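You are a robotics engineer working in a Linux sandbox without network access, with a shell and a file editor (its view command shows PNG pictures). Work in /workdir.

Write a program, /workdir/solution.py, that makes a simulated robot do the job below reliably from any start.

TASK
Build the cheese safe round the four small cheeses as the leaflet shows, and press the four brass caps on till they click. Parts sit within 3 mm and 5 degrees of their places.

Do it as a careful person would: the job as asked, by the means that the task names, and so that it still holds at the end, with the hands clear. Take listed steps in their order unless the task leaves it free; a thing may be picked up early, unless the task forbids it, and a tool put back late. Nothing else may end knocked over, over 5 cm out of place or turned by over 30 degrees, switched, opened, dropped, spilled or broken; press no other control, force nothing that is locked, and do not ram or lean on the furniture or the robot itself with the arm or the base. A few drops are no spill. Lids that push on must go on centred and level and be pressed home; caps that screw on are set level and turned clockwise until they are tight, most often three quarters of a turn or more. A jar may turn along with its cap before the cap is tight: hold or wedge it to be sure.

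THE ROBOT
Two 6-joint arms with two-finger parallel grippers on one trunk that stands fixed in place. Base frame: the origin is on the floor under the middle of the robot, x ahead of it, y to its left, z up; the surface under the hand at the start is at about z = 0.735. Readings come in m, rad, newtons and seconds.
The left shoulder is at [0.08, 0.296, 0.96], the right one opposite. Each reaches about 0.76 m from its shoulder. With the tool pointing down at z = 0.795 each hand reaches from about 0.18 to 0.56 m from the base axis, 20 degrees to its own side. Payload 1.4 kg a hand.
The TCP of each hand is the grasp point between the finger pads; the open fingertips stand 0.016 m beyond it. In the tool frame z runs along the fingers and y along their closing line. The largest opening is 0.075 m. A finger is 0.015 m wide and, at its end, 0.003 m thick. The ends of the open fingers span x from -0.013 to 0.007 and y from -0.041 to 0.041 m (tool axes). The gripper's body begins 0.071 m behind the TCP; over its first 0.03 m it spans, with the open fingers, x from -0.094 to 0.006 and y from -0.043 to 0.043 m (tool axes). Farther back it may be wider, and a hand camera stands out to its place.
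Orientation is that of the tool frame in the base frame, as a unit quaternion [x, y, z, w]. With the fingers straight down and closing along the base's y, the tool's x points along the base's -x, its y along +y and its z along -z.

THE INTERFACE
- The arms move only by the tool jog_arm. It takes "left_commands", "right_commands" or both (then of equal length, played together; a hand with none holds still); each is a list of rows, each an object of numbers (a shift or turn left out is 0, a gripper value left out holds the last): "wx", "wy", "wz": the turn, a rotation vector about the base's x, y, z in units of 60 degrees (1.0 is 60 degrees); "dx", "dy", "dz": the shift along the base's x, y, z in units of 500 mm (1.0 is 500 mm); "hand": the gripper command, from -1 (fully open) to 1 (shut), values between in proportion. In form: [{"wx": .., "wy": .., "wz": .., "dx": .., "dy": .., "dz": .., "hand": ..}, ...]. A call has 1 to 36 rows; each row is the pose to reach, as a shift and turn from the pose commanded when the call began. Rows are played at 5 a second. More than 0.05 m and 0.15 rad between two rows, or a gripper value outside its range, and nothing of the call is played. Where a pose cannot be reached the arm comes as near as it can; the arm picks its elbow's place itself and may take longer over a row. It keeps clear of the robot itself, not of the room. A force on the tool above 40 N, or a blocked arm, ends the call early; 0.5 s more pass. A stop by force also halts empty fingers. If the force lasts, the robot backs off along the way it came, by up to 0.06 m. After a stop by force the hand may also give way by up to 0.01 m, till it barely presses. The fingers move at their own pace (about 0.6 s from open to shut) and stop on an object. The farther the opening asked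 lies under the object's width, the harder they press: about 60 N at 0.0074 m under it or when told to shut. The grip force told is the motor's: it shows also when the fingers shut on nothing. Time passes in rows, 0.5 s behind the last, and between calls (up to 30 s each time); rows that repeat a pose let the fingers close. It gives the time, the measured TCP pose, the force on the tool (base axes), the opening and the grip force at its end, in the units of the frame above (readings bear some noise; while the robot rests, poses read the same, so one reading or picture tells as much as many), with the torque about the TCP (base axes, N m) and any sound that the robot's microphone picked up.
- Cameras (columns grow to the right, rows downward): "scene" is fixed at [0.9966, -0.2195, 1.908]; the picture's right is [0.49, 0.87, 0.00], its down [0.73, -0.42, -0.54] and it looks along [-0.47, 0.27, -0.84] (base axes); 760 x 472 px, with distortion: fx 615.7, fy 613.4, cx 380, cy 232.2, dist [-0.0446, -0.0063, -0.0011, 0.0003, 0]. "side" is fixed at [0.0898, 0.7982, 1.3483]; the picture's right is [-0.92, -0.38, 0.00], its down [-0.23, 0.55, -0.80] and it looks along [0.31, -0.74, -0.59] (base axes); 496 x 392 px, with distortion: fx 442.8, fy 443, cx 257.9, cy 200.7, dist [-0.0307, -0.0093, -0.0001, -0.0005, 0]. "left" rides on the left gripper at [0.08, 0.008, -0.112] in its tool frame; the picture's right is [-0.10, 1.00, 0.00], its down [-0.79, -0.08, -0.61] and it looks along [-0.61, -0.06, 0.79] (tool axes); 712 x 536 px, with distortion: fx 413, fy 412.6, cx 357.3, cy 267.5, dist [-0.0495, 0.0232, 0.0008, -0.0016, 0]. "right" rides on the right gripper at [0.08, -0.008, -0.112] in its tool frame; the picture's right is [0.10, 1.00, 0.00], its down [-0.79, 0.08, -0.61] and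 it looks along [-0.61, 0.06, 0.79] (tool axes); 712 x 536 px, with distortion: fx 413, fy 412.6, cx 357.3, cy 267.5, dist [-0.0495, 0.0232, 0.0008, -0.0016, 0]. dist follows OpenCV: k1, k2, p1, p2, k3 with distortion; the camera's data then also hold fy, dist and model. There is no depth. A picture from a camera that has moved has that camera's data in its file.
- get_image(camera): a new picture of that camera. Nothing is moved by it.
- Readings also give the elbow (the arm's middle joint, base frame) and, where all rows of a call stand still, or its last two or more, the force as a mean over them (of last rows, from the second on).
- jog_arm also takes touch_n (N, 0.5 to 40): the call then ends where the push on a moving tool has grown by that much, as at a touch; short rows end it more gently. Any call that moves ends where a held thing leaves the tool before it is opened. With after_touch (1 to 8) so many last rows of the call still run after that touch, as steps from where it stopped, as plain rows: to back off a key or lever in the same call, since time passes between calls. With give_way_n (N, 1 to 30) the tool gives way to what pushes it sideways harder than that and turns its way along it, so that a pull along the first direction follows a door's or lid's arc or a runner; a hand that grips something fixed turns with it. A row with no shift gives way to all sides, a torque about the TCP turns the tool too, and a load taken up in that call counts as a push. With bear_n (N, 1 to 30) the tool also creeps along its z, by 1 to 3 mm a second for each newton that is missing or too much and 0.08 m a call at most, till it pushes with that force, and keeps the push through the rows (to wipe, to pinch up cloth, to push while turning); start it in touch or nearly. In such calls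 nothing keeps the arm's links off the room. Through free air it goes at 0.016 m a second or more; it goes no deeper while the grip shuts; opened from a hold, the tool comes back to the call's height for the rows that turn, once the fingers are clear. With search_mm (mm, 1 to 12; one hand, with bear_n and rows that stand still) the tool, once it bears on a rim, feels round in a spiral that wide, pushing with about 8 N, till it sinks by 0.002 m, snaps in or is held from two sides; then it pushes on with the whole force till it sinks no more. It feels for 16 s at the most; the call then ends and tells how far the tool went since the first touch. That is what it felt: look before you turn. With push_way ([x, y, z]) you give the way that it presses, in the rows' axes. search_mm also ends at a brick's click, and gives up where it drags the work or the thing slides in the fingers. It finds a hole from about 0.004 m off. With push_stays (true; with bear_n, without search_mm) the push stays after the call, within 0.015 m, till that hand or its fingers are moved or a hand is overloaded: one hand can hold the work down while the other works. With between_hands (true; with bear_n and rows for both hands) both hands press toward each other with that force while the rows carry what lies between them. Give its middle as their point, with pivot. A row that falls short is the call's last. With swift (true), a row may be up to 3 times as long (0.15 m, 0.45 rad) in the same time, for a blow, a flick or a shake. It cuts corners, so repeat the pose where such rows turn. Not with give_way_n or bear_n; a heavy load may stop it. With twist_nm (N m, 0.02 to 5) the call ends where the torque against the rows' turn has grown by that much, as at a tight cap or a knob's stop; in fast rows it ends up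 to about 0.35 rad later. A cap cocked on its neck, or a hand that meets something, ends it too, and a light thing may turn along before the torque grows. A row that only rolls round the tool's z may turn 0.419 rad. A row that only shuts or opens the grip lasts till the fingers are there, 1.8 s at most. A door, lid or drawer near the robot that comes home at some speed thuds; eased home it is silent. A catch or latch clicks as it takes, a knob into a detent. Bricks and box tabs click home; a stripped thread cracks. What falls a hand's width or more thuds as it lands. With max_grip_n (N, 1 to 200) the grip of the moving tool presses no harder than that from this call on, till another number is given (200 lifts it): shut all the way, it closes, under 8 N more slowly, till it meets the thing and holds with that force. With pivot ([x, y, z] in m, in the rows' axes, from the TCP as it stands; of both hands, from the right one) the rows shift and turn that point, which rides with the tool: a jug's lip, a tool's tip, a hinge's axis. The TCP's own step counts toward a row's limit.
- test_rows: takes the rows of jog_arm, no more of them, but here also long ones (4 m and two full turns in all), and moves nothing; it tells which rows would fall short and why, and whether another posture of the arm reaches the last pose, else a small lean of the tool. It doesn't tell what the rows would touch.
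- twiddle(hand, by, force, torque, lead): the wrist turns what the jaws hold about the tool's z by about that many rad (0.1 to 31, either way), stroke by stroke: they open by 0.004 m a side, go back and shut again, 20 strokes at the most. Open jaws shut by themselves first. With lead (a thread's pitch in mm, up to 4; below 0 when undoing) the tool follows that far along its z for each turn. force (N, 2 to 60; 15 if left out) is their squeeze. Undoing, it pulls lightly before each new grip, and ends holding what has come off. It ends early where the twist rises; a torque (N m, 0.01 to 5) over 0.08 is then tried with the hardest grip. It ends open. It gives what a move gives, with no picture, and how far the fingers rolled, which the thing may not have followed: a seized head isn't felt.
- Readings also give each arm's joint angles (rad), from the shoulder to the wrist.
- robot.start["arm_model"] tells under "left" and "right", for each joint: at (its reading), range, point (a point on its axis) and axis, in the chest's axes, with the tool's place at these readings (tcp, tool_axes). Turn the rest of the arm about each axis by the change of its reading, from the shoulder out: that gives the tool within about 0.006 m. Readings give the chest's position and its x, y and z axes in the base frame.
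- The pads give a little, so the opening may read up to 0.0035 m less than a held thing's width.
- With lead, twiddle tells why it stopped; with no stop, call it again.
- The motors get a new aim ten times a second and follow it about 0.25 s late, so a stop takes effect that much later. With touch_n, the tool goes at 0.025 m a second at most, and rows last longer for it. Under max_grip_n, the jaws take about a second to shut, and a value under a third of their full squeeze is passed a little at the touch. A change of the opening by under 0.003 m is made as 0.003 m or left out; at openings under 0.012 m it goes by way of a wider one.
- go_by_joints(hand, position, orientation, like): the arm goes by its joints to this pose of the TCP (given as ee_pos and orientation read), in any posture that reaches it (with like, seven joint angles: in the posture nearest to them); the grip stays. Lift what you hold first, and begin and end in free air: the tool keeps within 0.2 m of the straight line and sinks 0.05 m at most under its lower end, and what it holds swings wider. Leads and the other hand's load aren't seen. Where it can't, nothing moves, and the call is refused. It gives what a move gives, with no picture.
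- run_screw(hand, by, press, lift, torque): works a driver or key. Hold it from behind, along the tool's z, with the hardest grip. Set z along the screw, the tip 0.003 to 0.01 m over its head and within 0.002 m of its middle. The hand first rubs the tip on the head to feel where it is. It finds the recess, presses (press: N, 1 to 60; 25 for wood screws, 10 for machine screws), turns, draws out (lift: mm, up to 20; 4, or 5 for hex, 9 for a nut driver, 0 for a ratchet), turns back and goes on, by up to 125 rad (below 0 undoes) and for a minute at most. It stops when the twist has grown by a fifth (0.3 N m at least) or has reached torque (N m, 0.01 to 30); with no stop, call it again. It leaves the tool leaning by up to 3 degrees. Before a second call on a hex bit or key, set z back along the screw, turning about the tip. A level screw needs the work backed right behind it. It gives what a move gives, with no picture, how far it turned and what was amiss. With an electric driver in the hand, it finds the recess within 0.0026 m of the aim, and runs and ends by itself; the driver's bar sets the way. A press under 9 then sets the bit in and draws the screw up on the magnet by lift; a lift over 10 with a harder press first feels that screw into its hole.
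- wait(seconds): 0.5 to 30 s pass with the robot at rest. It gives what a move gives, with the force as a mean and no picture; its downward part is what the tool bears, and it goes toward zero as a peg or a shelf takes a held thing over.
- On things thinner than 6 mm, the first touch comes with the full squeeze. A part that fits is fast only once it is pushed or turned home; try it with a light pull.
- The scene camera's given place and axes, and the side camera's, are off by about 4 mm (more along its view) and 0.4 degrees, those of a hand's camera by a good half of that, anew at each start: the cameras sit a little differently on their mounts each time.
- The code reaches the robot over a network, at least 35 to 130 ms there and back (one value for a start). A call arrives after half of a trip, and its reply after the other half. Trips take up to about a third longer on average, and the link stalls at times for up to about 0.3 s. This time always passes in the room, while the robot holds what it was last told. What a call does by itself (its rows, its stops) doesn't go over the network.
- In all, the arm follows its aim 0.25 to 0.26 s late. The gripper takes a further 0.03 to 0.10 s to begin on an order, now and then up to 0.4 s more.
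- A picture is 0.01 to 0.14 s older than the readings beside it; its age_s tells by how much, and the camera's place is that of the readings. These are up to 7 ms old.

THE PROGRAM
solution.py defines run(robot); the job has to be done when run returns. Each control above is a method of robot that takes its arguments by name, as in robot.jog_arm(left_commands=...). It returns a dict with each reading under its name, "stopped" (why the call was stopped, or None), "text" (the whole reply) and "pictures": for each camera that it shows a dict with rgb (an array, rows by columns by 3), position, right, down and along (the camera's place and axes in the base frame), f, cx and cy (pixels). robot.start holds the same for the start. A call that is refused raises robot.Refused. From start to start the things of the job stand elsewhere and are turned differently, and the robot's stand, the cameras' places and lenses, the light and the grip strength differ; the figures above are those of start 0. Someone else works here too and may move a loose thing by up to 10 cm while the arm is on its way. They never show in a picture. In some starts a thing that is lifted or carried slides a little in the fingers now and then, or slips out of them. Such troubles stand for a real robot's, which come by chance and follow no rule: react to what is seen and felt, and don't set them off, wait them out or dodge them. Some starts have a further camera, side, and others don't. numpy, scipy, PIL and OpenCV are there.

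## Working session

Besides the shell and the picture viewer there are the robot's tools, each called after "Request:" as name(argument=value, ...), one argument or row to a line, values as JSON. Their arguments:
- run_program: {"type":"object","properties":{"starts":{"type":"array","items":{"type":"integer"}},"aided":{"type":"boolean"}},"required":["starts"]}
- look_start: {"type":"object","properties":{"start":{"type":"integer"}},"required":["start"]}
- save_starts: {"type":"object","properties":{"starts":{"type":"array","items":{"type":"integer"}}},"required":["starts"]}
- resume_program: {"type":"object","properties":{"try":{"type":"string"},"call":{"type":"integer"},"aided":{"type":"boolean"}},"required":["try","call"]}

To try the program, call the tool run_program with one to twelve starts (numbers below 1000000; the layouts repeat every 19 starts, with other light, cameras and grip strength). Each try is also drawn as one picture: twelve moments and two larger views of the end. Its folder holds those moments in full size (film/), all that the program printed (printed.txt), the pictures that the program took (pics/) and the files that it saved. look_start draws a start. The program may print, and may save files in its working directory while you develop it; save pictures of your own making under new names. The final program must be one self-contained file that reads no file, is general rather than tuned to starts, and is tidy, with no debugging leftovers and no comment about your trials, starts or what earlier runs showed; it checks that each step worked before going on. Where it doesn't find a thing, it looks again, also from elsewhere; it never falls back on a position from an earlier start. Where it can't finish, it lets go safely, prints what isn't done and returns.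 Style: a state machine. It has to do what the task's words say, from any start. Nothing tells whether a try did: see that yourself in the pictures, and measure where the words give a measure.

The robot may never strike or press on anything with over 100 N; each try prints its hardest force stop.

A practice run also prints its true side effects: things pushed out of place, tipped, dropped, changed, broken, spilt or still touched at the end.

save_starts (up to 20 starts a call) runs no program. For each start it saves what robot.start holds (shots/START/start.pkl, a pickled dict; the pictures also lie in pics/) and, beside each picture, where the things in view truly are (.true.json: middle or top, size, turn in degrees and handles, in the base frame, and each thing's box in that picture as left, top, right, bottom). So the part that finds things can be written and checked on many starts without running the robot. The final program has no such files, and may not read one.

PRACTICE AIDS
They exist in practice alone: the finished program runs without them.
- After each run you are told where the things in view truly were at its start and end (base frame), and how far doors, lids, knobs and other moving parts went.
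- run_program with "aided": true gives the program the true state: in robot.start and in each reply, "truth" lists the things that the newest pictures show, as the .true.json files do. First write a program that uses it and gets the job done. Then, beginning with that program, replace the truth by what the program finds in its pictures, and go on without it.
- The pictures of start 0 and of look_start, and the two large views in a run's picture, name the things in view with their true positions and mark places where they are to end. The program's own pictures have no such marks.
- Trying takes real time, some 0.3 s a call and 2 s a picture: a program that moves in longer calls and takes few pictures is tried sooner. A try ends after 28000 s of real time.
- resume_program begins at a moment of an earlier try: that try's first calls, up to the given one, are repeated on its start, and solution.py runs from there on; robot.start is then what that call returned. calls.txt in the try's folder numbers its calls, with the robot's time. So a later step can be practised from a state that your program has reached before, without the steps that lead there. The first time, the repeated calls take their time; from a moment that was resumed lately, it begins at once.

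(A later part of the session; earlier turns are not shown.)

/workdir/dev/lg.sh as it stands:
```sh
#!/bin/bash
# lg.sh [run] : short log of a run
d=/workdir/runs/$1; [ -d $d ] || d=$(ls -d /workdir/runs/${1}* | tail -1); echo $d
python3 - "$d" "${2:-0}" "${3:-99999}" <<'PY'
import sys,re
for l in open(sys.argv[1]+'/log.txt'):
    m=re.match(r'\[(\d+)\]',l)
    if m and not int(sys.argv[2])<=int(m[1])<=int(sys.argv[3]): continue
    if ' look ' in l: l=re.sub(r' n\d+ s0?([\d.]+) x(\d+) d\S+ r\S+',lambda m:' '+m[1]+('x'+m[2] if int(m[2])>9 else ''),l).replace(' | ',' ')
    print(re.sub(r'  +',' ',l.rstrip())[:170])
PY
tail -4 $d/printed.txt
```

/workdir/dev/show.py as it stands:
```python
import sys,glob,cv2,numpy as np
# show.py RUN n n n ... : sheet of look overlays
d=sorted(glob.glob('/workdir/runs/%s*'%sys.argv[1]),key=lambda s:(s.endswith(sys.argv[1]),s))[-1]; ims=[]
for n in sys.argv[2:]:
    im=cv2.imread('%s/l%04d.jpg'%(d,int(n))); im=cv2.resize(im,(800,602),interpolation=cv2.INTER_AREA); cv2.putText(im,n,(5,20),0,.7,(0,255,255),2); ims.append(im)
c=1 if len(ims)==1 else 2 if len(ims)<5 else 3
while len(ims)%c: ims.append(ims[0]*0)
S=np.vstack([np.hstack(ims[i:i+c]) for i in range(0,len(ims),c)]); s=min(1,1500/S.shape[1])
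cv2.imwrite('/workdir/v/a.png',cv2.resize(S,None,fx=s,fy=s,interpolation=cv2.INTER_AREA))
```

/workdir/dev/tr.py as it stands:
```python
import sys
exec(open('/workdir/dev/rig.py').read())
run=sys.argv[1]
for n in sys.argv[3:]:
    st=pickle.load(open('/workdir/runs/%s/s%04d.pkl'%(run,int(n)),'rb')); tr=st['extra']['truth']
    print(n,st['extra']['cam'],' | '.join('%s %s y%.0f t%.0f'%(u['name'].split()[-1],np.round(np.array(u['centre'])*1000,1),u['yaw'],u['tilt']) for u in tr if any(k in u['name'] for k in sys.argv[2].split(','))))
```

View /workdir/v/a.png

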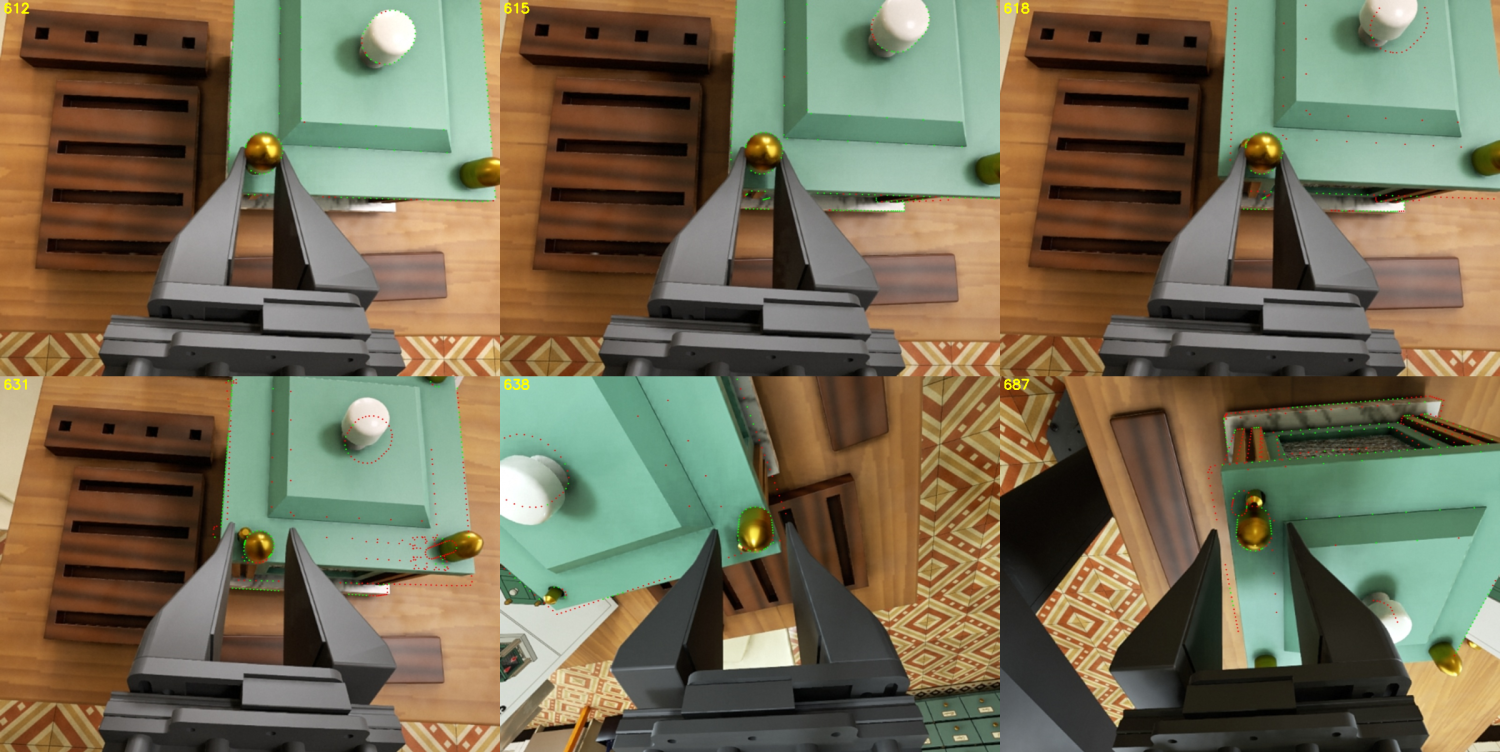

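```bash
cd /workdir; cat src/70_cell.py
```

```text
# ---------------------------------------------------------------- the table as the robot knows it

KIT = {"base": 1, "roof": 1, "holder": 1, "panel": 4, "stand": 1, "post": 4, "leaflet": 1, "rack": 1, "cheese": 4, "cap": 4}
TURNS = {SHAPES["rack"]: (range(0, 180, 30), 8), SHAPES["bare cap"]: (range(0, 360, 45), 16),
         SHAPES["cheese"]: ((0,), 0.1), SHAPES["leaflet"]: ((-4, 0, 4), 3)}
LANDMARKS = {"base": 3.0, "roof": 2.0, "panel": 1.0, "rack": 0.8, "post": 0.5}      # how surely each is fitted
PATCHES = spots(np.arange(0.23, 0.84, 0.05), np.arange(-0.5, 0.51, 0.05), TABLE + 0.01)
CHART = np.stack(np.meshgrid(np.arange(120) * 0.01, np.arange(200) * 0.01 - 1, indexing="ij"), -1)


class Thing(Frame):
    def __init__(self, belief, kind):
        super().__init__(belief, np.eye(4), spread(1, 1))
        self.kind, self.shape = kind, SHAPES[kind]
        self.known = self.sure = self.home = False          # found, seen from near by, in its place
        self.glances = 0                                    # spent on it since it was last found
        self.handy = False                                  # will be within reach when its turn comes
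        self.members, self.whole = [], None                 # the parts that stand fast in it, and its shape with them

    @property
    def looks(self):
        return self.whole if self.members else self.shape

    def carry(self, members):
        self.members, self.whole = members, joined(self.shape, [(t.local, t.shape) for t in members])

    @property
    def middle(self):
        return apply(self.T, self.shape.middle)

    def play(self, size):
        """The covariance of a slip by about this many mm: in the fingers if it is held, else where it stands."""
        if isinstance(self.parent, Arm):
            A, cov = adjoint(inv(self.local)), spread(np.array([1, 0.2, 1]) * size, np.array([0.4, 1.5, 0.4]) * size)
        else:
            A = adjoint(inv(self.T) @ pose(None, self.middle))
            cov = spread(np.array([1, 1, 0.3]) * size, np.array([0.3, 0.3, 1.5]) * size)
        return A @ cov @ A.T


class Cell:
    """The robot, its cameras and the things before it."""

    def __init__(self, robot):
        self.robot, self.belief, self.rng = robot, Belief(), np.random.default_rng(0)
        self.arms = {side: Arm(self, side) for side in SIDES}
        self.left, self.right = self.arms.values()
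        self.left.other, self.right.other = self.right, self.left
        self.cameras, self.lenses = {}, {}
        self.things = [Thing(self.belief, kind) for kind, count in KIT.items() for _ in range(count)]
        for name, data in robot.start["pictures"].items():
            self.lenses[name] = Picture(name, data)
            if name in SIDES:
                self.cameras[name] = Frame(self.belief, MOUNTS[name], spread(np.array([1.3, 1.3, 3]), 0.22), self.arms[name])
            else:
                self.cameras[name] = Frame(self.belief, self.lenses[name].given, spread(np.array([4, 4, 8]), 0.4))
        self.imagined, self.dropped, self.unseen = [], [], np.ones(len(PATCHES), bool)
        self.last_loss, self.snaps = PATCHES.mean(0), 0
        self.ground = 0.16 + 3 * np.maximum(CHART[..., 0] - 0.6, 0)

    def call(self, control, **arguments):
        """Uses a control of the robot, and counts the snaps that it hears."""
        try:
            reply = getattr(self.robot, control)(**arguments)
        except self.robot.Refused as refusal:
            raise Trouble(str(refusal)) from refusal
        self.snaps += any(sound in str(reply.get("heard")) for sound in ("snap", "click"))
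        return reply

    def known(self, *kinds):
        return [t for t in self.things if t.known and (not kinds or t.kind in kinds)]

    def obstacles(self, ignore=()):
        gone = {place.kind for place in self.imagined}
        there = [t for t in self.known() if t not in ignore and t.kind not in gone and not isinstance(t.parent, Arm)]
        return [(t.T, t.shape) for t in there] + [(place.seats()[0], SHAPES[place.kind]) for place in self.imagined]

    @contextlib.contextmanager
    def when_filled(self, steps):
        """Plans made meanwhile reckon with the safe as it will stand after some steps."""
        self.imagined = sum(steps, [])
        try:
            yield
        finally:
            self.imagined = []

    def chart(self):
        """Sets how low the arms may go. They keep high until the tall things are known, and always away from the kit."""
        sure = [t for t in self.known() if t.sure]
        kinds = {t.kind for t in sure}
        if {"holder", "stand"} <= kinds:
            away = np.min([np.linalg.norm(CHART - t.middle[:2], axis=-1) - t.shape.radius for t in sure], 0)
            ground = np.maximum(away - 0.1, -0.004) + 3 * np.maximum(CHART[..., 0] - 0.6, 0) * ("leaflet" not in kinds)
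            self.ground = np.minimum(self.ground, ground)
        if "leaflet" in kinds:
            self.ground = np.minimum(self.ground, 0.16)

    def floor(self, P):
        i, j = (np.clip((P[..., k] - CHART[0, 0, k]) / 0.01, 0, CHART.shape[k] - 1).astype(int) for k in (0, 1))
        return TABLE + self.ground[i, j]

    def shoot(self, camera):
        return Picture(camera, self.call("get_image", camera=camera)["pictures"][camera])

    def blockers(self, but=None, postures=None):
        """All that may hide a thing from a camera: (pose, shape) pairs."""
        found = [(t.T, t.shape) for t in self.known() if not but or t not in (but, *but.members)]
        for arm in self.arms.values():
            F = arm.frames((postures or {}).get(arm, arm.q))
            found += [(F[-1], hand_shape(round(arm.opening / MM)))] + [(F[k], shape) for k, shape in LIMBS]
        return found

    def sight(self, picture, camera_pose, shape, blockers):
        """A function that tells which edges of a shape the picture shows, at a pose in the camera's axes."""
        others = [(inv(T) @ camera_pose, other) for T, other in blockers]

        def visible(T):
            E = shape.seen_from(inv(T)[:3, 3])
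            P = apply(T, E[:, AT])
            shown = picture.shows(P)
            return E[shown][~hidden(others, P[shown])]
        return visible

    def see_fingers(self, picture):
        """Learns from the fingers' outline how a hand's camera sits on it."""
        arm, camera = self.arms[picture.camera], self.cameras[picture.camera]
        edges = hand_shape(round(arm.opening / MM, 1)).edges
        fit = Fit(picture, lambda T: edges, inv(camera.local), self.belief.doubt(camera, arm), self.rng)
        if fit.share > 0.6:
            self.belief.learn(camera, arm, fit.information * 0.5, fit.evidence * 0.5)
        return fit

    def match(self, picture, thing, more=0):
        camera = self.cameras[picture.camera]
        visible = self.sight(picture, camera.T, thing.looks, self.blockers(thing))
        return Fit(picture, visible, self.belief.relative(camera, thing)[0], self.belief.doubt(camera, thing) + more,
                   self.rng, thing.shape.rough)

    def in_view(self, picture, thing):
        """The share of a thing's edges that the picture should show."""
        camera = self.cameras[picture.camera]
        T = self.belief.relative(camera, thing)[0]
        if not picture.shows(apply(T, thing.looks.balls[::7, :3])).any():
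            return 0.0
        shown = self.sight(picture, camera.T, thing.looks, self.blockers(thing))(T)
        return len(shown) / np.clip(len(thing.looks.seen_from(inv(T)[:3, 3])), 1, 300) * (len(shown) >= 14)

    def look(self, camera, *wanted):
        return self.study(self.shoot(camera), *wanted)

    def study(self, picture, *wanted):
        """Learns from a few landmarks and the wanted things in a picture. Tells for each in sight whether it was found."""
        eye, members = self.cameras[picture.camera], [m for t in self.things for m in t.members]
        shares = {t: self.in_view(picture, t) for t in self.known() if t in wanted or t.kind in LANDMARKS and t not in members}
        worth = {t: share * LANDMARKS.get(t.kind, 0.2) / max(0.2, np.linalg.norm(t.T[:3, 3] - eye.T[:3, 3]))
                 for t, share in shares.items() if share > (0.15 if t in wanted else 0.25)}
        order = sorted(worth, key=worth.get, reverse=True)
        seen = {t: self.see(picture, t, 0.72 if t in wanted else 0.62) for k, t in enumerate(order) if k < 4 or t in wanted}
        slips = {t: (2, 6, 14) if isinstance(t.parent, Arm) and t.kind in LANDMARKS else (2, 6) for t in wanted}
        return {t: found or t in wanted and self.see(picture, t, 0.55, slips[t]) for t, found in seen.items()}

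    def see(self, picture, thing, least, slips=()):
        """Fits one thing and learns from it. It may have slipped by some mm, if it fits much better that way."""
        def merit(fit):
            return fit.share * (fit.surprise < 30)

        fit, more = self.match(picture, thing), 0
        for slip in map(thing.play, slips):
            other = self.match(picture, thing, slip) if merit(fit) < 0.8 else fit
            if merit(other) > max(0.66, merit(fit) + 0.12):
                fit, more = other, slip
        if merit(fit) > least:
            thing.loosen(more)
            self.belief.learn(self.cameras[picture.camera], thing, fit.information, fit.evidence)
        return bool(merit(fit) > least)

    def unexplained(self, picture):
        """The pixels that no known thing accounts for."""
        back, mask = inv(self.cameras[picture.camera].T), np.zeros(picture.rgb.shape[:2], np.uint8)
        for T, shape in self.blockers():
            for solid in shape.solids:
                P = apply(back @ T, solid.corners)
                if P[:, 2].min() > 0.02 and np.abs(picture.project(P)).max() < 1e4:
                    cv2.fillConvexPoly(mask, cv2.convexHull(picture.project(P).astype(np.int32)), 1)
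        return cv2.dilate(mask, np.ones((3, 3))) == 0

    def best_pose(self, picture, clue, seed, blockers):
        """Fits a shape near a seed, in all the turns that colours don't tell apart. Gives the best fit's merit and pose.
        A lying cap is tried once more from that pose, as its two ends look much alike."""
        eye, shape, cap = self.cameras[picture.camera].T, clue.shape, clue.shape is SHAPES["bare cap"]
        visible, (turns, yaw) = self.sight(picture, eye, shape, blockers), TURNS.get(shape, ((0,), 5))

        def tried(T, turn, sideways, yaw):
            middle = apply(T, shape.middle)
            T = pose(rz(turn * DEG), middle) @ moved(T, -middle)
            fit = Fit(picture, visible, inv(eye) @ T, clue.doubt(T, sideways, yaw), self.rng, shape.rough)
            if fit.count <= 0.4 * len(shape.seen_from(inv(fit.T)[:3, 3])):
                return 0.0, T
            return fit.share - 0.1 * fit.misfit + (0.25 * hollowness(picture, fit.T) if cap else 0), eye @ fit.T

        fits = [tried(seed, turn, 0.8 * clue.step / MM, yaw) for turn in (turns if not cap or lean(seed) > 1 else (0,))]
        merit, T = max(fits, key=lambda fit: fit[0])
        if cap and lean(seed) > 1 and merit > 0.5:
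            fits += [tried(T, turn, 1.2, 8) for turn in (0, 90, 180, 270)]
        return max(fits, key=lambda fit: fit[0])

    def near(self, picture, thing):
        return np.linalg.norm(thing.middle - self.cameras[picture.camera].T[:3, 3]) < 0.4 + 1.2 * thing.shape.radius

    def seek(self, picture, kind, former):
        """Looks all over a picture, and at some former poses, for the missing things of a kind. Takes in those that it finds."""
        missing = [t for t in self.things if t.kind == kind and not t.known]
        if not missing or kind not in CLUES:
            return
        eye, unexplained, blockers, found = self.cameras[picture.camera].T, self.unexplained(picture), self.blockers(), []
        for clue in CLUES[kind]:
            seeds = clue.seeds(picture, eye, unexplained, TABLE_TOP)[:len(missing) + 3]
            for score, seed in seeds + [(0.0, T) for T in former if abs(lean(T) - lean(clue.rest)) < 0.3]:
                merit, T = self.best_pose(picture, clue, seed, blockers)
                if merit > 0.55 and merit + 0.5 * score > clue.worth:
                    found.append((merit + 0.5 * score, T, clue))
        for merit, T, clue in sorted(found, key=lambda entry: -entry[0]):
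            core = apply(T, clue.shape.middle + 0.7 * (clue.shape.balls[:, :3] - clue.shape.middle))
            decoy = self.guesses_at(kind, apply(T, clue.shape.middle), 0.02) > (5 if picture.camera in SIDES else 0)
            if missing and not decoy and clearance(np.c_[core, 0 * core[:, 0]][None], self.obstacles())[0] > 0:
                self.take_in(picture, missing.pop(0), clue, T)
                note("  found", kind, apply(T, clue.shape.middle), round(merit, 2))

    def guesses_at(self, kind, spot, within):
        """How often a thing of this kind has been guessed at a spot, and dropped."""
        return sum(k == kind and np.linalg.norm(spot - other) < within for k, other in self.dropped)

    def take_in(self, picture, thing, clue, T):
        """Enters a thing that has been found. A cap is so small that it has to be found twice."""
        eye = self.cameras[picture.camera]
        thing.reset(T, clue.doubt(T, 15, 12))
        fit = Fit(picture, self.sight(picture, eye.T, clue.shape, self.blockers()), inv(eye.T) @ T, clue.doubt(T, 2, 2), self.rng,
                  clue.shape.rough)
        if fit.count:
            self.belief.learn(eye, thing, fit.information, fit.evidence)
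        thing.shape, thing.known, thing.sure, thing.glances = clue.shape, True, False, 0
        plain = self.near(picture, thing) and fit.share > 0.7 and self.in_view(picture, thing) > 0.6
        if thing.kind == "leaflet" or plain and (thing.kind != "cap" or self.guesses_at("cap", thing.middle, 0.008)):
            self.confirm(thing)

    def confirm(self, thing):
        """A thing has been seen from near by. The parts that stand in it now count one by one."""
        thing.shape, thing.sure, thing.glances = SHAPES[thing.kind], True, 0
        kind, poses = ROWS.get(thing.kind, (None, ()))
        for part, local in zip((t for t in self.things if t.kind == kind), poses):
            part.reset(local, spread(np.array([0.7, 0.7, 0.4]), 0.6), thing)
            part.known = part.sure = True

    def lose(self, thing):
        thing.known = thing.sure = thing.handy = False
        self.unseen[:], self.last_loss = True, thing.middle

    def misplace(self, thing, origin):
        """A part has left the hand. A post or panel may have slid back to where it stood."""
        self.lose(thing)
        if thing.kind in ("post", "panel") and np.linalg.norm((thing.T - origin)[:2, 3]) < 0.03:
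            thing.reset(origin, spread(2, 2))
            thing.known = True

    def follow(self, base):
        """The fixed camera looks whether the safe has been shifted, and finds it again."""
        picture, eye = self.shoot("scene"), self.cameras["scene"].T
        if self.in_view(picture, base) < 0.3 or self.see(picture, base, 0.6):
            return False
        visible, doubt = self.sight(picture, eye, base.looks, self.blockers(base)), CLUES["base"][0].doubt(base.T, 18, 12)
        ways = np.arange(-2, 3) * 0.04
        fits = [Fit(picture, visible, inv(eye) @ moved(base.T, way), doubt, self.rng) for way in spots(ways, ways, 0)]
        best = max(fits, key=lambda fit: fit.share * (fit.count > 60))
        if best.share * (best.count > 60) < 0.68 or apart(base.T, eye @ best.T)[0] < 0.008:
            return False
        base.local = eye @ best.T
        base.loosen(CLUES["base"][0].doubt(base.T, 5, 3))
        self.see(picture, base, 0.6)
        return True

    def check(self, thing):
        """Looks closely at a thing that is only guessed. What no close look confirms is dropped."""
        thing.glances += 1
        self.glance(thing.middle, thing)
        if thing.known and not thing.sure and thing.glances > 3:
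            self.dropped += [(thing.kind, thing.middle)] * 3
            self.lose(thing)

    def scan(self, picture):
        """Takes stock in a picture: checks what was only seen from afar, and seeks what is missing."""
        eye = self.cameras[picture.camera]
        guessed = [t for t in self.known() if not t.sure and self.near(picture, t) and self.in_view(picture, t) > 0.6]
        seen = self.study(picture, *(t for t in guessed if t.kind not in ("rack", "cheese", "cap")))
        if np.trace(self.belief.doubt(None, eye)[3:, 3:]) > (1.5 * DEG) ** 2 and self.known("base"):
            return
        for thing in guessed:
            if seen.get(thing) and thing.kind != "rack":
                self.confirm(thing)
            else:
                self.lose(thing)
                self.dropped.append((thing.kind, thing.middle))
                note("  again", thing.kind, thing.middle)
        former = [t.T for t in guessed if t.kind == "cap"]
        for kind in KIT:
            self.seek(picture, kind, former if kind == "cap" else [])
        if picture.camera in SIDES:
            self.unseen &= ~self.in_sight(self.arms[picture.camera], self.arms[picture.camera].q, PATCHES)
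        self.chart()

    def in_sight(self, arm, q, P, but=None):
        """Which points a hand's camera sees well from a posture."""
        eye = arm.frames(q)[-1] @ self.cameras[arm.side].local
        P = apply(inv(eye), P)
        good = self.lenses[arm.side].shows(P, 25) & (np.linalg.norm(P, axis=1) < 0.4 + (1.2 * but.shape.radius if but else 0.1))
        good[good] = ~hidden([(inv(T) @ eye, shape) for T, shape in self.blockers(but, {arm: q})], P[good])
        return good

    def glance(self, spot, thing=None, arms=None):
        """Brings an empty hand to where its camera sees a spot, or a thing there, and most of what else is in doubt."""
        guessed = [t for t in self.known() if not t.sure]
        others = np.vstack([PATCHES[self.unseen], *(t.middle + UP * t.shape.radius for t in guessed)])
        worth = np.r_[np.full(self.unseen.sum(), 0.01), np.full(len(guessed), 0.15)]
        own = apply(thing.T, thing.shape.balls[::1 + len(thing.shape.balls) // 40, :3]) if thing else spot[None]
        marks = [t for t in self.known("base", "roof") if t is not thing]
        views = []
        for arm in arms or [arm for arm in self.arms.values() if not arm.held]:
            for q in self.vantages(arm, spot, (0.3, 0.36) if thing is None or thing.shape.radius < 0.1 else (0.36, 0.46))[:40]:
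                merit = 4 * self.in_sight(arm, q, own, thing).mean() + self.in_sight(arm, q, others) @ worth - arm.stride(arm.q, q)
                merit += 0.5 * max((self.in_sight(arm, q, t.T[:3, 3] + 0.08 * np.c_[CORNERS, (0.3,) * 4], t).mean() for t in marks), default=0)
                views.append((merit, arm, q))
        for _, arm, q in sorted(views, key=lambda view: -view[0])[:4]:
            try:
                arm.travel(q)
            except NoWay:
                continue
            return self.scan(self.shoot(arm.side))

    def vantages(self, arm, spot, ranges=(0.2, 0.25, 0.32, 0.42)):
        """Free postures from which a hand's camera sees a spot just past the fingertips; the nearer ones first."""
        way, slope, far, roll = (a.ravel() for a in np.meshgrid(np.arange(0, 360, 20) * DEG, np.arange(15, 80, 15) * DEG,
                                                                ranges, np.arange(-80, 81, 40) * DEG))
        R = rz(way) @ ry(slope) @ np.array([[0, 0, 1.0], [1, 0, 0], [0, 1, 0]]) @ rz(roll)
        eyes = spot - R[:, :, 2] * far[:, None]
        q, spare = arm.joints_for(pose(R @ rx(-15 * DEG), eyes) @ inv(self.cameras[arm.side].local), 1)
        order = [k for k in np.argsort(far + self.rng.uniform(0, 0.15, len(far))) if spare[k] > 0.12][:260]
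        return q[order][arm.room(q[order], WIDEST) > 0.03] if order else q[:0]

    def information(self, arm, q, thing, origin):
        """What a hand's camera would tell of a thing from a posture, in the axes of a pose."""
        eye, lens = arm.frames(q)[-1] @ self.cameras[arm.side].local, self.lenses[arm.side]
        T = inv(eye) @ thing.T
        edges = self.sight(lens, eye, thing.looks, self.blockers(thing, {arm: q}))(T)
        if len(edges) < 14:
            return np.zeros((6, 6))
        slope = Outline(lens, edges, T).slope @ adjoint(inv(thing.T) @ origin)
        return slope.T @ slope / (0.5 + len(edges) / 100)

    def watch(self, arm, thing, carrier, spot, anew=False):
        """Brings an empty hand to where its camera best tells how a thing lies to its carrier, at a spot."""
        origin = pose(None, spot)
        A = adjoint(inv(origin) @ thing.T)
        prior = np.linalg.inv(9 * A @ self.belief.doubt(carrier, thing) @ A.T + spread(0.7, 0.7))
        scale = np.array([1, 1, 0.3, 0.03, 0.03, 0.06]) ** 2

        def doubt_after(q):
            own = self.information(arm, q, thing, origin)
            rest = self.information(arm, q, carrier, origin) + np.linalg.inv(spread(3, 0.7))
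            after = np.linalg.inv(prior + own @ np.linalg.solve(own + rest, rest))
            return np.sqrt(np.diag(after) @ scale) + 0.1 * MM * arm.stride(arm.q, q) * (-1 if anew else 1)

        stay = [arm.q] if arm.room(arm.q[None])[0] > 0.025 and not anew else []
        for q in sorted(stay + list(self.vantages(arm, spot)[:36]), key=doubt_after)[:3]:
            try:
                if arm.stride(arm.q, q) > 0:
                    arm.travel(q, False)
                return True
            except NoWay:
                continue
        return False
```

```bash
cd /workdir; cat src/75_plan.py
```

```text
# ---------------------------------------------------------------- the places in the safe

def about_z(count):
    return pose(rz(np.arange(count) * 2 * np.pi / count))


class Place:
    """Where one part belongs: a pose on a thing that is there before it."""

    fall = 0.016            # a fall this deep counts as much as a tight grip

    def __init__(self, kind, carrier, at, turn=0.0):
        self.kind, self.carrier, self.thing, self.done, self.presses = kind, carrier, None, False, 0
        self.local = pose(rz(turn), np.array(at) * MM)
        self.turns = about_z({"panel": 2, "cheese": 24, "cap": 24}.get(kind, 4))
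        self.entry = {"rack": RECESS, "cheese": 3, "post": SHOULDER, "panel": POST_TOP - SHOULDER, "roof": 23, "cap": 11}[kind] * MM
        self.proud = 0.006 * (kind == "cap")        # how high it may stand until it is pressed on
        self.shorts = np.array({"panel": (0, 8, 16, 24, 32, 48), "cap": (0, 5)}.get(kind, (0,))) * MM
        self.near = 0.034 if kind == "panel" else 0.014                 # how high above its entry it is clear of the safe
        self.slack = {"panel": 0.056, "cap": 0.010}.get(kind, 0.004)    # from how high it goes down by itself

    @property
    def open(self):
        """Whether there is still work to do here. A cap that won't click after some presses is left as it is."""
        return not self.done and self.presses < 4

    def suits(self, offset):
        """Whether a part that is off the seat by this much sits in it."""
        tilt, sideways = np.linalg.norm(offset[3:5]), np.linalg.norm(offset[:2])
        return sideways < 2.8 * MM and offset[2] < self.proud + 2.2 * MM and tilt < {"cheese": 4.5, "cap": 12}.get(self.kind, 2.2) * DEG

    def fill(self, thing, seat):
        self.thing, thing.home, self.done, base = thing, True, self.kind != "cap", self.carrier.thing
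        if self.kind in ("post", "panel"):
            thing.reset(inv(base.T) @ seat, spread(0.3, 0.3), base)
            base.carry(base.members + [thing])

    def empty(self):
        self.carrier.thing.carry([t for t in self.carrier.thing.members if t is not self.thing])
        self.thing.home, self.thing, self.done = False, None, False

    def seats(self):
        """The poses in which the part is right. It first meets the safe by entry above them, and may be let go by shorts above."""
        T = self.carrier.thing.T if self.carrier.thing else self.carrier.seats()[0]
        return T @ self.local @ self.turns


class Slot(Place):
    """Where a post or a panel stood at first, and can be put back."""

    def __init__(self, row, local):
        super().__init__(ROWS[row.kind][0], SimpleNamespace(thing=row), local[:3, 3] / MM, heading(local[:3, 0]))
        self.entry, self.shorts, self.near, self.slack = row.shape.high[2] - local[2, 3], np.zeros(1), 0.014, 0.005

    def fill(self, thing, seat):
        thing.reset(inv(self.carrier.thing.T) @ seat, spread(0.7, 0.6), self.carrier.thing)


def free_slots(cell, thing):
    slots = [Slot(row, local) for row in cell.known(*ROWS) for local in ROWS[row.kind][1] if ROWS[row.kind][0] == thing.kind]
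    others = [t for t in cell.known(thing.kind) if t is not thing]
    return [slot for slot in slots if all(apart(slot.seats()[0], t.T)[0] > 0.03 for t in others)]


class Station:
    """Free spots on the table, where a part is put down to be taken anew."""

    entry, shorts, fall = 0.0, np.array([1, 4, 7]) * MM, 0.003

    def __init__(self, poses):
        self.poses = poses

    def seats(self):
        return self.poses


def yard(base, *things):
    """Spots on the bare table: under and between things that lie on it, and from them to the base."""
    feet = np.vstack([base.middle] + [apply(t.T, (t.shape.high - 0.015) * np.c_[CORNERS, np.zeros(4)]) for t in things])
    sides, grid = ConvexHull(feet[:, :2]).equations, spots(np.arange(0.24, 0.7, 0.02), np.arange(-0.5, 0.5, 0.02), TABLE)
    return grid[(grid[:, :2] @ sides[:, :2].T + sides[:, 2]).max(1) < 0]


def places(base):
    """All places, step by step as the leaflet has them."""
    ground = SimpleNamespace(thing=base)
    rack = Place("rack", ground, (0, 0, BASE_TOP - RECESS))
    cheeses = [Place("cheese", rack, (*RING * c, DECK)) for c in CORNERS]
    posts = [Place("post", ground, (*SOCKET * c, BASE_TOP - SHOULDER)) for c in CORNERS]
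    panels = [Place("panel", ground, (*SOCKET * (CORNERS[k - 1] + CORNERS[k]) / 2, BASE_TOP), (k + 1) * np.pi / 2)
              for k in range(4)]
    eaves = BASE_TOP - SHOULDER + POST_TOP
    roof = Place("roof", ground, (0, 0, eaves))
    caps = [Place("cap", ground, (*SOCKET * c, eaves + PLATE + 1)) for c in CORNERS]
    return [[rack], cheeses, posts, panels, [roof], caps]


# ---------------------------------------------------------------- choosing a hand and a grip
# A grip is the tool's pose in the axes of a part. Its hold is that pose once the jaws have squared the part.

LYING_CAP = pose(ry(np.pi / 2), (0, 0, 0.009))
HOVER, STROKE = 0.028, 0.045


class Handling:
    """How one kind of part is gripped; lengths come in mm."""

    def __init__(self, width, force, spare, lift, choices):
        self.width, self.force = width * MM, force
        self.wide, self.ajar = (width + 2 * spare) * MM, (width + 9) * MM       # the opening before and after the hold
        self.lift = lift * MM                                                   # straight up from where it stood
        self.grips, self.holds, self.costs = map(np.array, zip(*choices))


def upright_grips(turns, spots, tilts):
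    for turn, (x, z, cost), tilt in itertools.product(about_z(turns), spots, tilts):
        grip = turn @ tool_pose((x * MM, 0, z * MM), 0, tilt * DEG)
        yield grip, grip, cost + (tilt / 45) ** 2


def lying_cap_grips(yaws, banks):
    """Across the cap or end to end, with the fingertips just off the table. The jaws may be askew to it, and banked."""
    tips = hand_balls(34)[hand_balls(34)[:, 2] > 0]
    for yaw, bank, tilt in itertools.product(yaws, banks, range(-40, 66, 5)):
        square = 90 * round(yaw / 90)
        T = pose(rx(bank * DEG) @ ry(-tilt * DEG) @ DOWN, (0, 0, 0.009)) @ shift(0, 0, -0.009)
        low = placed(T, tips)
        T = moved(T, UP * max(0, 0.002 - (low[:, 2] - low[:, 3]).min()))
        held = T @ shift(0, apply(inv(T), (0, 0, 0.009))[1], 0)
        frames = [inv(LYING_CAP) @ pose(rz(a * DEG), (0.012 if square % 180 else 0.009, 0, 0)) for a in (yaw, square)]
        if bank == 0 or square % 180 == 0:
            yield frames[0] @ T, frames[1] @ held, (tilt / 60) ** 2 + (bank / 18) ** 2 + abs(yaw - square) / 20 + square % 180 / 90


def raking_grips():
    """For a thing at the origin: the fingers lie over it, and their tips reach down beyond it."""
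    tips = hand_balls(12)[hand_balls(12)[:, 2] > 0.012]
    for tilt, roll, short in itertools.product(range(20, 73, 4), range(-90, 91, 30), (0, 0.01, 0.02)):
        T = tool_pose((0, 0, 0), 0, tilt * DEG) @ pose(rz(roll * DEG))
        ends = placed(T, tips)
        low = ends[ends[:, 2] < ends[:, 2].min() + 0.005]
        for grip in about_z(24) @ moved(T, (0.02 - short - low[:, 0].mean(), -low[:, 1].mean(), 0.008 + short / 5 - low[:, 2].min())):
            yield grip, grip, (tilt / 40) ** 2 + abs(roll) / 120 + short / 0.004


HANDLING = {
    "rack": Handling(14, 60, 10, 35, upright_grips(24, [(0, 38, 0), (0, 43, 0.4)], range(-20, 66, 7))),
    "cheese": Handling(40.5, 2, 8, 35, [*upright_grips(24, [(0, 24, 0)], range(-30, 55, 7)),
                                        *upright_grips(36, [(-6, 25, 1)], range(38, 55, 4))]),
    "post": Handling(22, 60, 9, 40, [*upright_grips(4, [(0, 105, 0), (0, 90, 0)], range(-20, 81, 10)),
                                     *upright_grips(4, [(0, 72, 0.1), (0, 55, 0.4)], range(30, 81, 10))]),
    "panel": Handling(12, 60, 10, 35, upright_grips(2, [(x, 107, abs(x) / 30) for x in range(-40, 41, 20)], range(-30, 81, 10))),
    "roof": Handling(26, 60, 10, 35, upright_grips(24, [(0, 41, 0)], range(-20, 51, 10))),
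    "cap": Handling(18, 60, 8, 35, upright_grips(24, [(0, 21, 0)], range(-20, 51, 10))),
    "lying cap": Handling(18, 60, 8, 35, lying_cap_grips((0, 180), (-12, 0, 12))),
    "awkward cap": Handling(18, 60, 9, 35, lying_cap_grips([a + b for a in range(0, 360, 90) for b in range(-20, 21, 10)], (-12, 0, 12))),
    "far cap": Handling(12, 60, 0, 35, raking_grips()),
}


def handling(kind, T, roughly=False):
    """How to grip a part that lies at T; roughly, if it only has to get to another spot on the table."""
    if kind == "cap" and lean(T) > 1:
        return HANDLING["awkward cap" if roughly else "lying cap"]
    return HANDLING[kind]


def awkwardness(arm, T, opening, ignore=(), need=1.5 * MM):
    """For tool poses: nought if easy, more near the joints' limits and near things, infinite if impossible."""
    q, spare = arm.joints_for(T, 2)
    cost, ok = np.full(len(T), np.inf), spare > 0.05 * (need > 0)
    if ok.any():
        gap = arm.room(q[ok], opening, False, (arm.other, *ignore), 0.025)
        tight = (np.clip(0.01 - gap, 0, 1) / 0.007) ** 2 + (0.025 - gap) * 15
        cost[ok] = np.where(gap > need, tight, np.inf) + (np.clip(0.35 - spare[ok], 0, 1) / 0.2) ** 2 + 0.1 * q[ok, 4] ** 2
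    return cost


def along(arm, T, heights, opening, ignore, cost, need=1.5 * MM):
    """The mean awkwardness at these heights above tool poses, added to a cost."""
    flat, cost = T.reshape(-1, 4, 4), (np.zeros(T.shape[:-2]) + cost).ravel()
    for height in heights:
        ok = np.isfinite(cost)
        if ok.any():
            cost[ok] += awkwardness(arm, moved(flat[ok], UP * height), opening, ignore, need) / len(heights)
    return cost.reshape(T.shape[:-2])


def cost_to_take(arm, thing, how, T, ks=slice(None)):
    """For a part at each of the poses T, the cost of taking it with each grip."""
    return along(arm, T[..., None, :, :] @ how.grips[ks], (0, how.lift + 0.015, how.lift * 0.7), how.wide, [thing], how.costs[ks])


def cost_to_put(arm, thing, how, place, holds, bias=0.0):
    """For each hold: the cost of the easiest seat, which one that is, and how far above it the hand lets go.
    Before the thing is in the hand, there has to be some room to spare."""
    seats, (hover, need) = place.seats(), (0.006, -MM) if arm.held else (HOVER, 1.5 * MM)
    T, tilt = seats[:, None] @ holds, lean(seats[0] @ holds @ pose(DOWN))
    above = along(arm, T, (place.entry + hover, max(place.entry, place.shorts[-1])), how.ajar, [thing], bias + 0.3 * tilt ** 2, need)
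    cost = np.vstack([along(arm, T, [short], how.ajar, [thing], above, need) + short / place.fall for short in place.shorts])
    best = cost.argmin(0)
    return cost.min(0), best % len(seats), place.shorts[best // len(seats)]


def easiest(cost, count):
    return np.argsort(cost)[:min(count, np.isfinite(cost).sum())]


class Move:
    """The easiest way to take one of some things to a place; with some whim, another good one."""

    def __init__(self, cell, things, place, bias=0.0, whim=0.0):
        self.cost, self.place, self.origin = np.inf, place, None
        for thing, arm in itertools.product(things, cell.arms.values()):
            how = handling(thing.kind, thing.T, isinstance(place, Station))
            take = cost_to_take(arm, thing, how, thing.T) + cell.rng.uniform(0, whim, len(how.grips))
            ks = easiest(take, 100)
            if len(ks):
                put, turns, shorts = cost_to_put(arm, thing, how, place, how.holds[ks], bias)
                k = np.argmin(take[ks] + put)
                if take[ks[k]] + put[k] < self.cost:
                    self.cost, self.thing, self.arm, self.how = take[ks[k]] + put[k], thing, arm, how
                    self.grip, self.hold, self.turn, self.short = how.grips[ks[k]], how.holds[ks[k]], turns[k], shorts[k]

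    def revise(self, places):
        """Picks a seat for the thing as it now lies in the fingers, rather the one that it had. Tells whether there is any."""
        options = []
        for place in (place for place in places if len(place.seats())):
            other = (np.arange(len(place.seats())) != self.turn) | (place is not self.place)
            put = cost_to_put(self.arm, self.thing, self.how, place, inv(self.thing.local)[None], 1.5 * other[:, None])
            options.append((*(each[0] for each in put), place))
        cost, *choice = min(options, key=lambda option: option[0], default=[np.inf])
        if np.isfinite(cost):
            self.turn, self.short, self.place = choice
        return bool(np.isfinite(cost))


class Stroke:
    """The easiest way to rake a cap that no grip can take towards an arm's shoulder."""

    def __init__(self, cell, thing, whim):
        self.cost, self.place, self.thing, self.how = np.inf, None, thing, HANDLING["far cap"]
        T = moved(self.how.grips, (*thing.middle[:2], TABLE))
        ways = -T[:, :3, 2] * (1, 1, 0) / np.linalg.norm(T[:, :2, 2], axis=1)[:, None]
        for arm in cell.arms.values():
            cost = self.how.costs + 8 * (1 - ways @ unit((arm.root - thing.middle) * (1, 1, 0))) + cell.rng.uniform(0, whim, len(T))
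            cost = along(arm, T, (0, 0.025, 0.05), self.how.wide, [thing], cost)
            cost = along(arm, moved(T, STROKE * ways), (0, 0.04), self.how.wide, [thing], cost)
            k = cost.argmin()
            if cost[k] < self.cost:
                self.cost, self.arm, self.grip, self.way = cost[k], arm, inv(thing.T) @ T[k], STROKE * ways[k]


def can_take(cell, thing):
    how = handling(thing.kind, thing.T, True)
    return min(cost_to_take(arm, thing, how, thing.T).min() for arm in cell.arms.values()) < 6


def free_poses(cell, thing, yard, rest=np.eye(4)):
    """Poses on some free spots of the yard, for a thing that rests in a certain way."""
    middle = apply(rest, thing.shape.middle) * (1, 1, 0)
    room = clearance(np.c_[yard + UP * 0.005, 0 * yard[:, 0]][:, None], cell.obstacles([thing]), 0.2)
    free = yard[room > np.abs(rest[:2, :3] @ (thing.shape.high - thing.shape.low)).max() / 2 + 0.017]
    free = free[cell.rng.permutation(len(free))[:40]]
    return (pose(None, free)[:, None] @ about_z(18) @ moved(rest, -middle)).reshape(-1, 4, 4)


def detour(cell, thing, steps, yard):
    """The move to a free spot in the yard from which a thing gets best to a free place in the last of these steps."""
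    rest = LYING_CAP if thing.kind == "cap" and lean(thing.T) > 1 else np.eye(4)
    poses = free_poses(cell, thing, yard, rest)
    how, onward = handling(thing.kind, rest), np.full(len(poses), np.inf)
    for arm in cell.arms.values():
        with cell.when_filled(steps[:-1]):
            put = np.min([cost_to_put(arm, thing, how, goal, how.holds)[0] for goal in steps[-1] if not goal.thing], 0)
        ks = easiest(put + how.costs, 14)
        with cell.when_filled(steps):
            if len(ks):
                onward = np.minimum(onward, (cost_to_take(arm, thing, how, poses, ks) + put[ks]).min(1))
    best = easiest(onward, 60)
    return Move(cell, [thing] if len(best) else [], Station(poses[best]), onward[best, None])
```

```bash
cd /workdir; dev/lg.sh 038_start69 700 790 | cut -c1-200; grep -n "found cap\|again cap" runs/038_start69/log.txt | head -30
```

```text
/workdir/runs/038_start69
[703] look left 0.1s roof0 .94 cap1 .96
[705] look left 0.1s roof0 .86 base0 .74 cap1 .97
[709] grasp miss [-0.65 -0.81 0.36] opening 16.3 54.7
[710] clinch 10 [ 0.06 0.37 -2.3 ] [ 0.69 -0.38 9.11]
[711] HEARD snap
[711] clinch 16 [ 0.04 0.38 -4.43] [ 0.31 0.12 14.5 ]
[714] == choose
[714] move cap right 3.2 [ 0.73 -0.14 0.74] NoneType tilt 60 STROKE [-43.47 -11.65 0. ] bank 60.00000000000025
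[714] == reach
[717] look right 0.0s
[717] again cap [ 0.73 -0.13 0.74]
[717] found cap [ 0.73 -0.13 0.74] 1.36
[717] reach True True 1.9 1.1
[717] == rake
[721] rake [0.63 2.92 2.85] [-4.64 -0.78 2. ]
[722] raked [-38.93 -5.09 7.71] [ 5.91 1.57 -1.87]
[724] look right 0.0s
[724] found cap [ 0.71 -0.14 0.74] 1.37
[724] == survey
[726] look right 0.0s
[726] again cap [ 0.71 -0.14 0.74]
[726] found cap [ 0.71 -0.13 0.74] 1.48
[726] == survey
[726] == choose
[726] move cap right 5.9 [ 0.71 -0.15 0.74] Station tilt 50 50 [ 0.39 -0.1 0.74] [-7.22 6.79 10.8 ] 0.001
[726] == reach
[729] look right 0.0s
[729] again cap [ 0.71 -0.13 0.74]
[729] found cap [ 0.72 -0.13 0.74] 1.46
[729] reach True True 3.5 0.7
[729] == grasp
[731] look right 0.0s cap2 .85
[734] grasp miss [0.55 1.25 0.23] opening 0.0 42.9
[734] TROUBLE missed the cap
[734] == recover
[736] == choose
[736] move cap right 7.4 [ 0.72 -0.15 0.74] Station tilt 50 50 [ 0.37 -0.1 0.74] [-7.22 6.79 10.8 ] 0.001
[736] == reach
[739] look right 0.0s
[739] again cap [ 0.72 -0.13 0.74]
[739] found cap [ 0.82 -0.11 0.74] 1.35
[739] reach True False 107.3 1.4
[739] == survey
[741] look right 0.0s
[741] again cap [ 0.82 -0.11 0.74]
[741] found cap [ 0.8 -0.12 0.74] 1.66
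[741] == survey
[743] look right 0.1s base0 .86
[743] again cap [ 0.8 -0.12 0.74]
[743] found cap [ 0.79 -0.12 0.74] 1.63
[743] == survey
[743] == choose
[743] == overview
[746] look scene 0.1s base0 .82 roof0 .90
[747] look side 0.1s base0 .70
[749] look left 0.2s base0 .82 roof0 .94
[751] look right 0.2s base0 .86 roof0 .96
[751] == survey
[751] == choose
[751] == overview
[754] look scene 0.2s base0 .80 roof0 .92
[755] look side 0.1s base0 .68
[757] look left 0.2s base0 .83 roof0 .92
[759] look right 0.2s base0 .83 roof0 .95
[759] == survey
[759] == choose
[759] == overview
[762] look scene 0.1s base0 .80 roof0 .89
[763] look side 0.1s base0 .68
[765] look left 0.2s base0 .82 roof0 .92x10
[767] look right 0.2s base0 .84 roof0 .96
[767] == survey
[767] == choose
[767] == overview
[770] look scene 0.1s base0 .81 roof0 .91
[771] look side 0.1s base0 .70
[773] look left 0.2s base0 .83 roof0 .90
[775] look right 0.2s base0 .87 roof0 .96
[775] == survey
[775] == choose
[775] == overview
[778] look scene 0.2s base0 .80 roof0 .91
[779] look side 0.1s base0 .69
[781] look left 0.2s base0 .82 roof0 .92
[783] look right 0.2s base0 .85 roof0 .96
[783] == survey
[783] == choose
[783] == overview
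[783] == end
T 168 stopped in row 7 (left hand): the held thing left the tool; 
T 734 missed the cap
Not done: 1 x cap
785 calls 189 s cpu
13:[0]   found cap [ 0.59 -0.24  0.74] 1.5
14:[0]   found cap [ 0.33 -0.12  0.74] 1.17
15:[0]   found cap [ 0.73 -0.13  0.75] 1.16
16:[0]   found cap [ 0.57 -0.04  0.75] 1.1
23:[0]   again cap [ 0.33 -0.12  0.74]
27:[0]   found cap [ 0.33 -0.12  0.74] 1.3
43:[16]   again cap [ 0.59 -0.24  0.74]
44:[16]   again cap [ 0.57 -0.04  0.75]
45:[16]   found cap [ 0.6  -0.24  0.74] 1.4
46:[16]   found cap [ 0.58 -0.04  0.74] 1.32
49:[18]   again cap [ 0.73 -0.13  0.75]
50:[18]   found cap [ 0.73 -0.12  0.74] 1.56
53:[20]   again cap [ 0.73 -0.12  0.74]
54:[20]   found cap [ 0.73 -0.13  0.74] 1.61
60:[23]   again cap [ 0.58 -0.04  0.74]
61:[23]   found cap [ 0.57 -0.04  0.74] 1.39
72:[37]   found cap [ 0.46 -0.18  0.74] 1.42
75:[39]   again cap [ 0.46 -0.18  0.74]
76:[39]   found cap [ 0.46 -0.18  0.74] 1.42
720:[562]   again cap [ 0.46 -0.18  0.74]
721:[562]   found cap [ 0.46 -0.18  0.74] 1.23
770:[605]   again cap [ 0.6  -0.24  0.74]
771:[605]   found cap [ 0.6  -0.24  0.74] 1.46
821:[652]   again cap [ 0.33 -0.12  0.74]
822:[652]   found cap [ 0.34 -0.12  0.74] 1.58
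833:[666]   found cap [ 0.36 -0.2   0.74] 1.51
836:[668]   again cap [ 0.36 -0.2   0.74]
837:[668]   found cap [ 0.36 -0.2   0.74] 1.53
843:[671]   again cap [ 0.36 -0.2   0.74]
844:[671]   found cap [ 0.36 -0.2   0.74] 1.34
```

```bash
cd /workdir; python3 dev/show.py 038_start69 717 724 729 731 739 743; python3 dev/tr.py 038_start69 cap 717 724 729 731 739 741 743
```

```text
717 right cap [368. -16. 897.] y-134 t0
724 right cap [368. -16. 897.] y-134 t0
729 right cap [368. -16. 897.] y-134 t0
731 right cap [368. -16. 897.] y-134 t0
739 right cap [368. -16. 897.] y-134 t0
741 right cap [368. -16. 897.] y-134 t0
743 right cap [368. -16. 897.] y-134 t0
```

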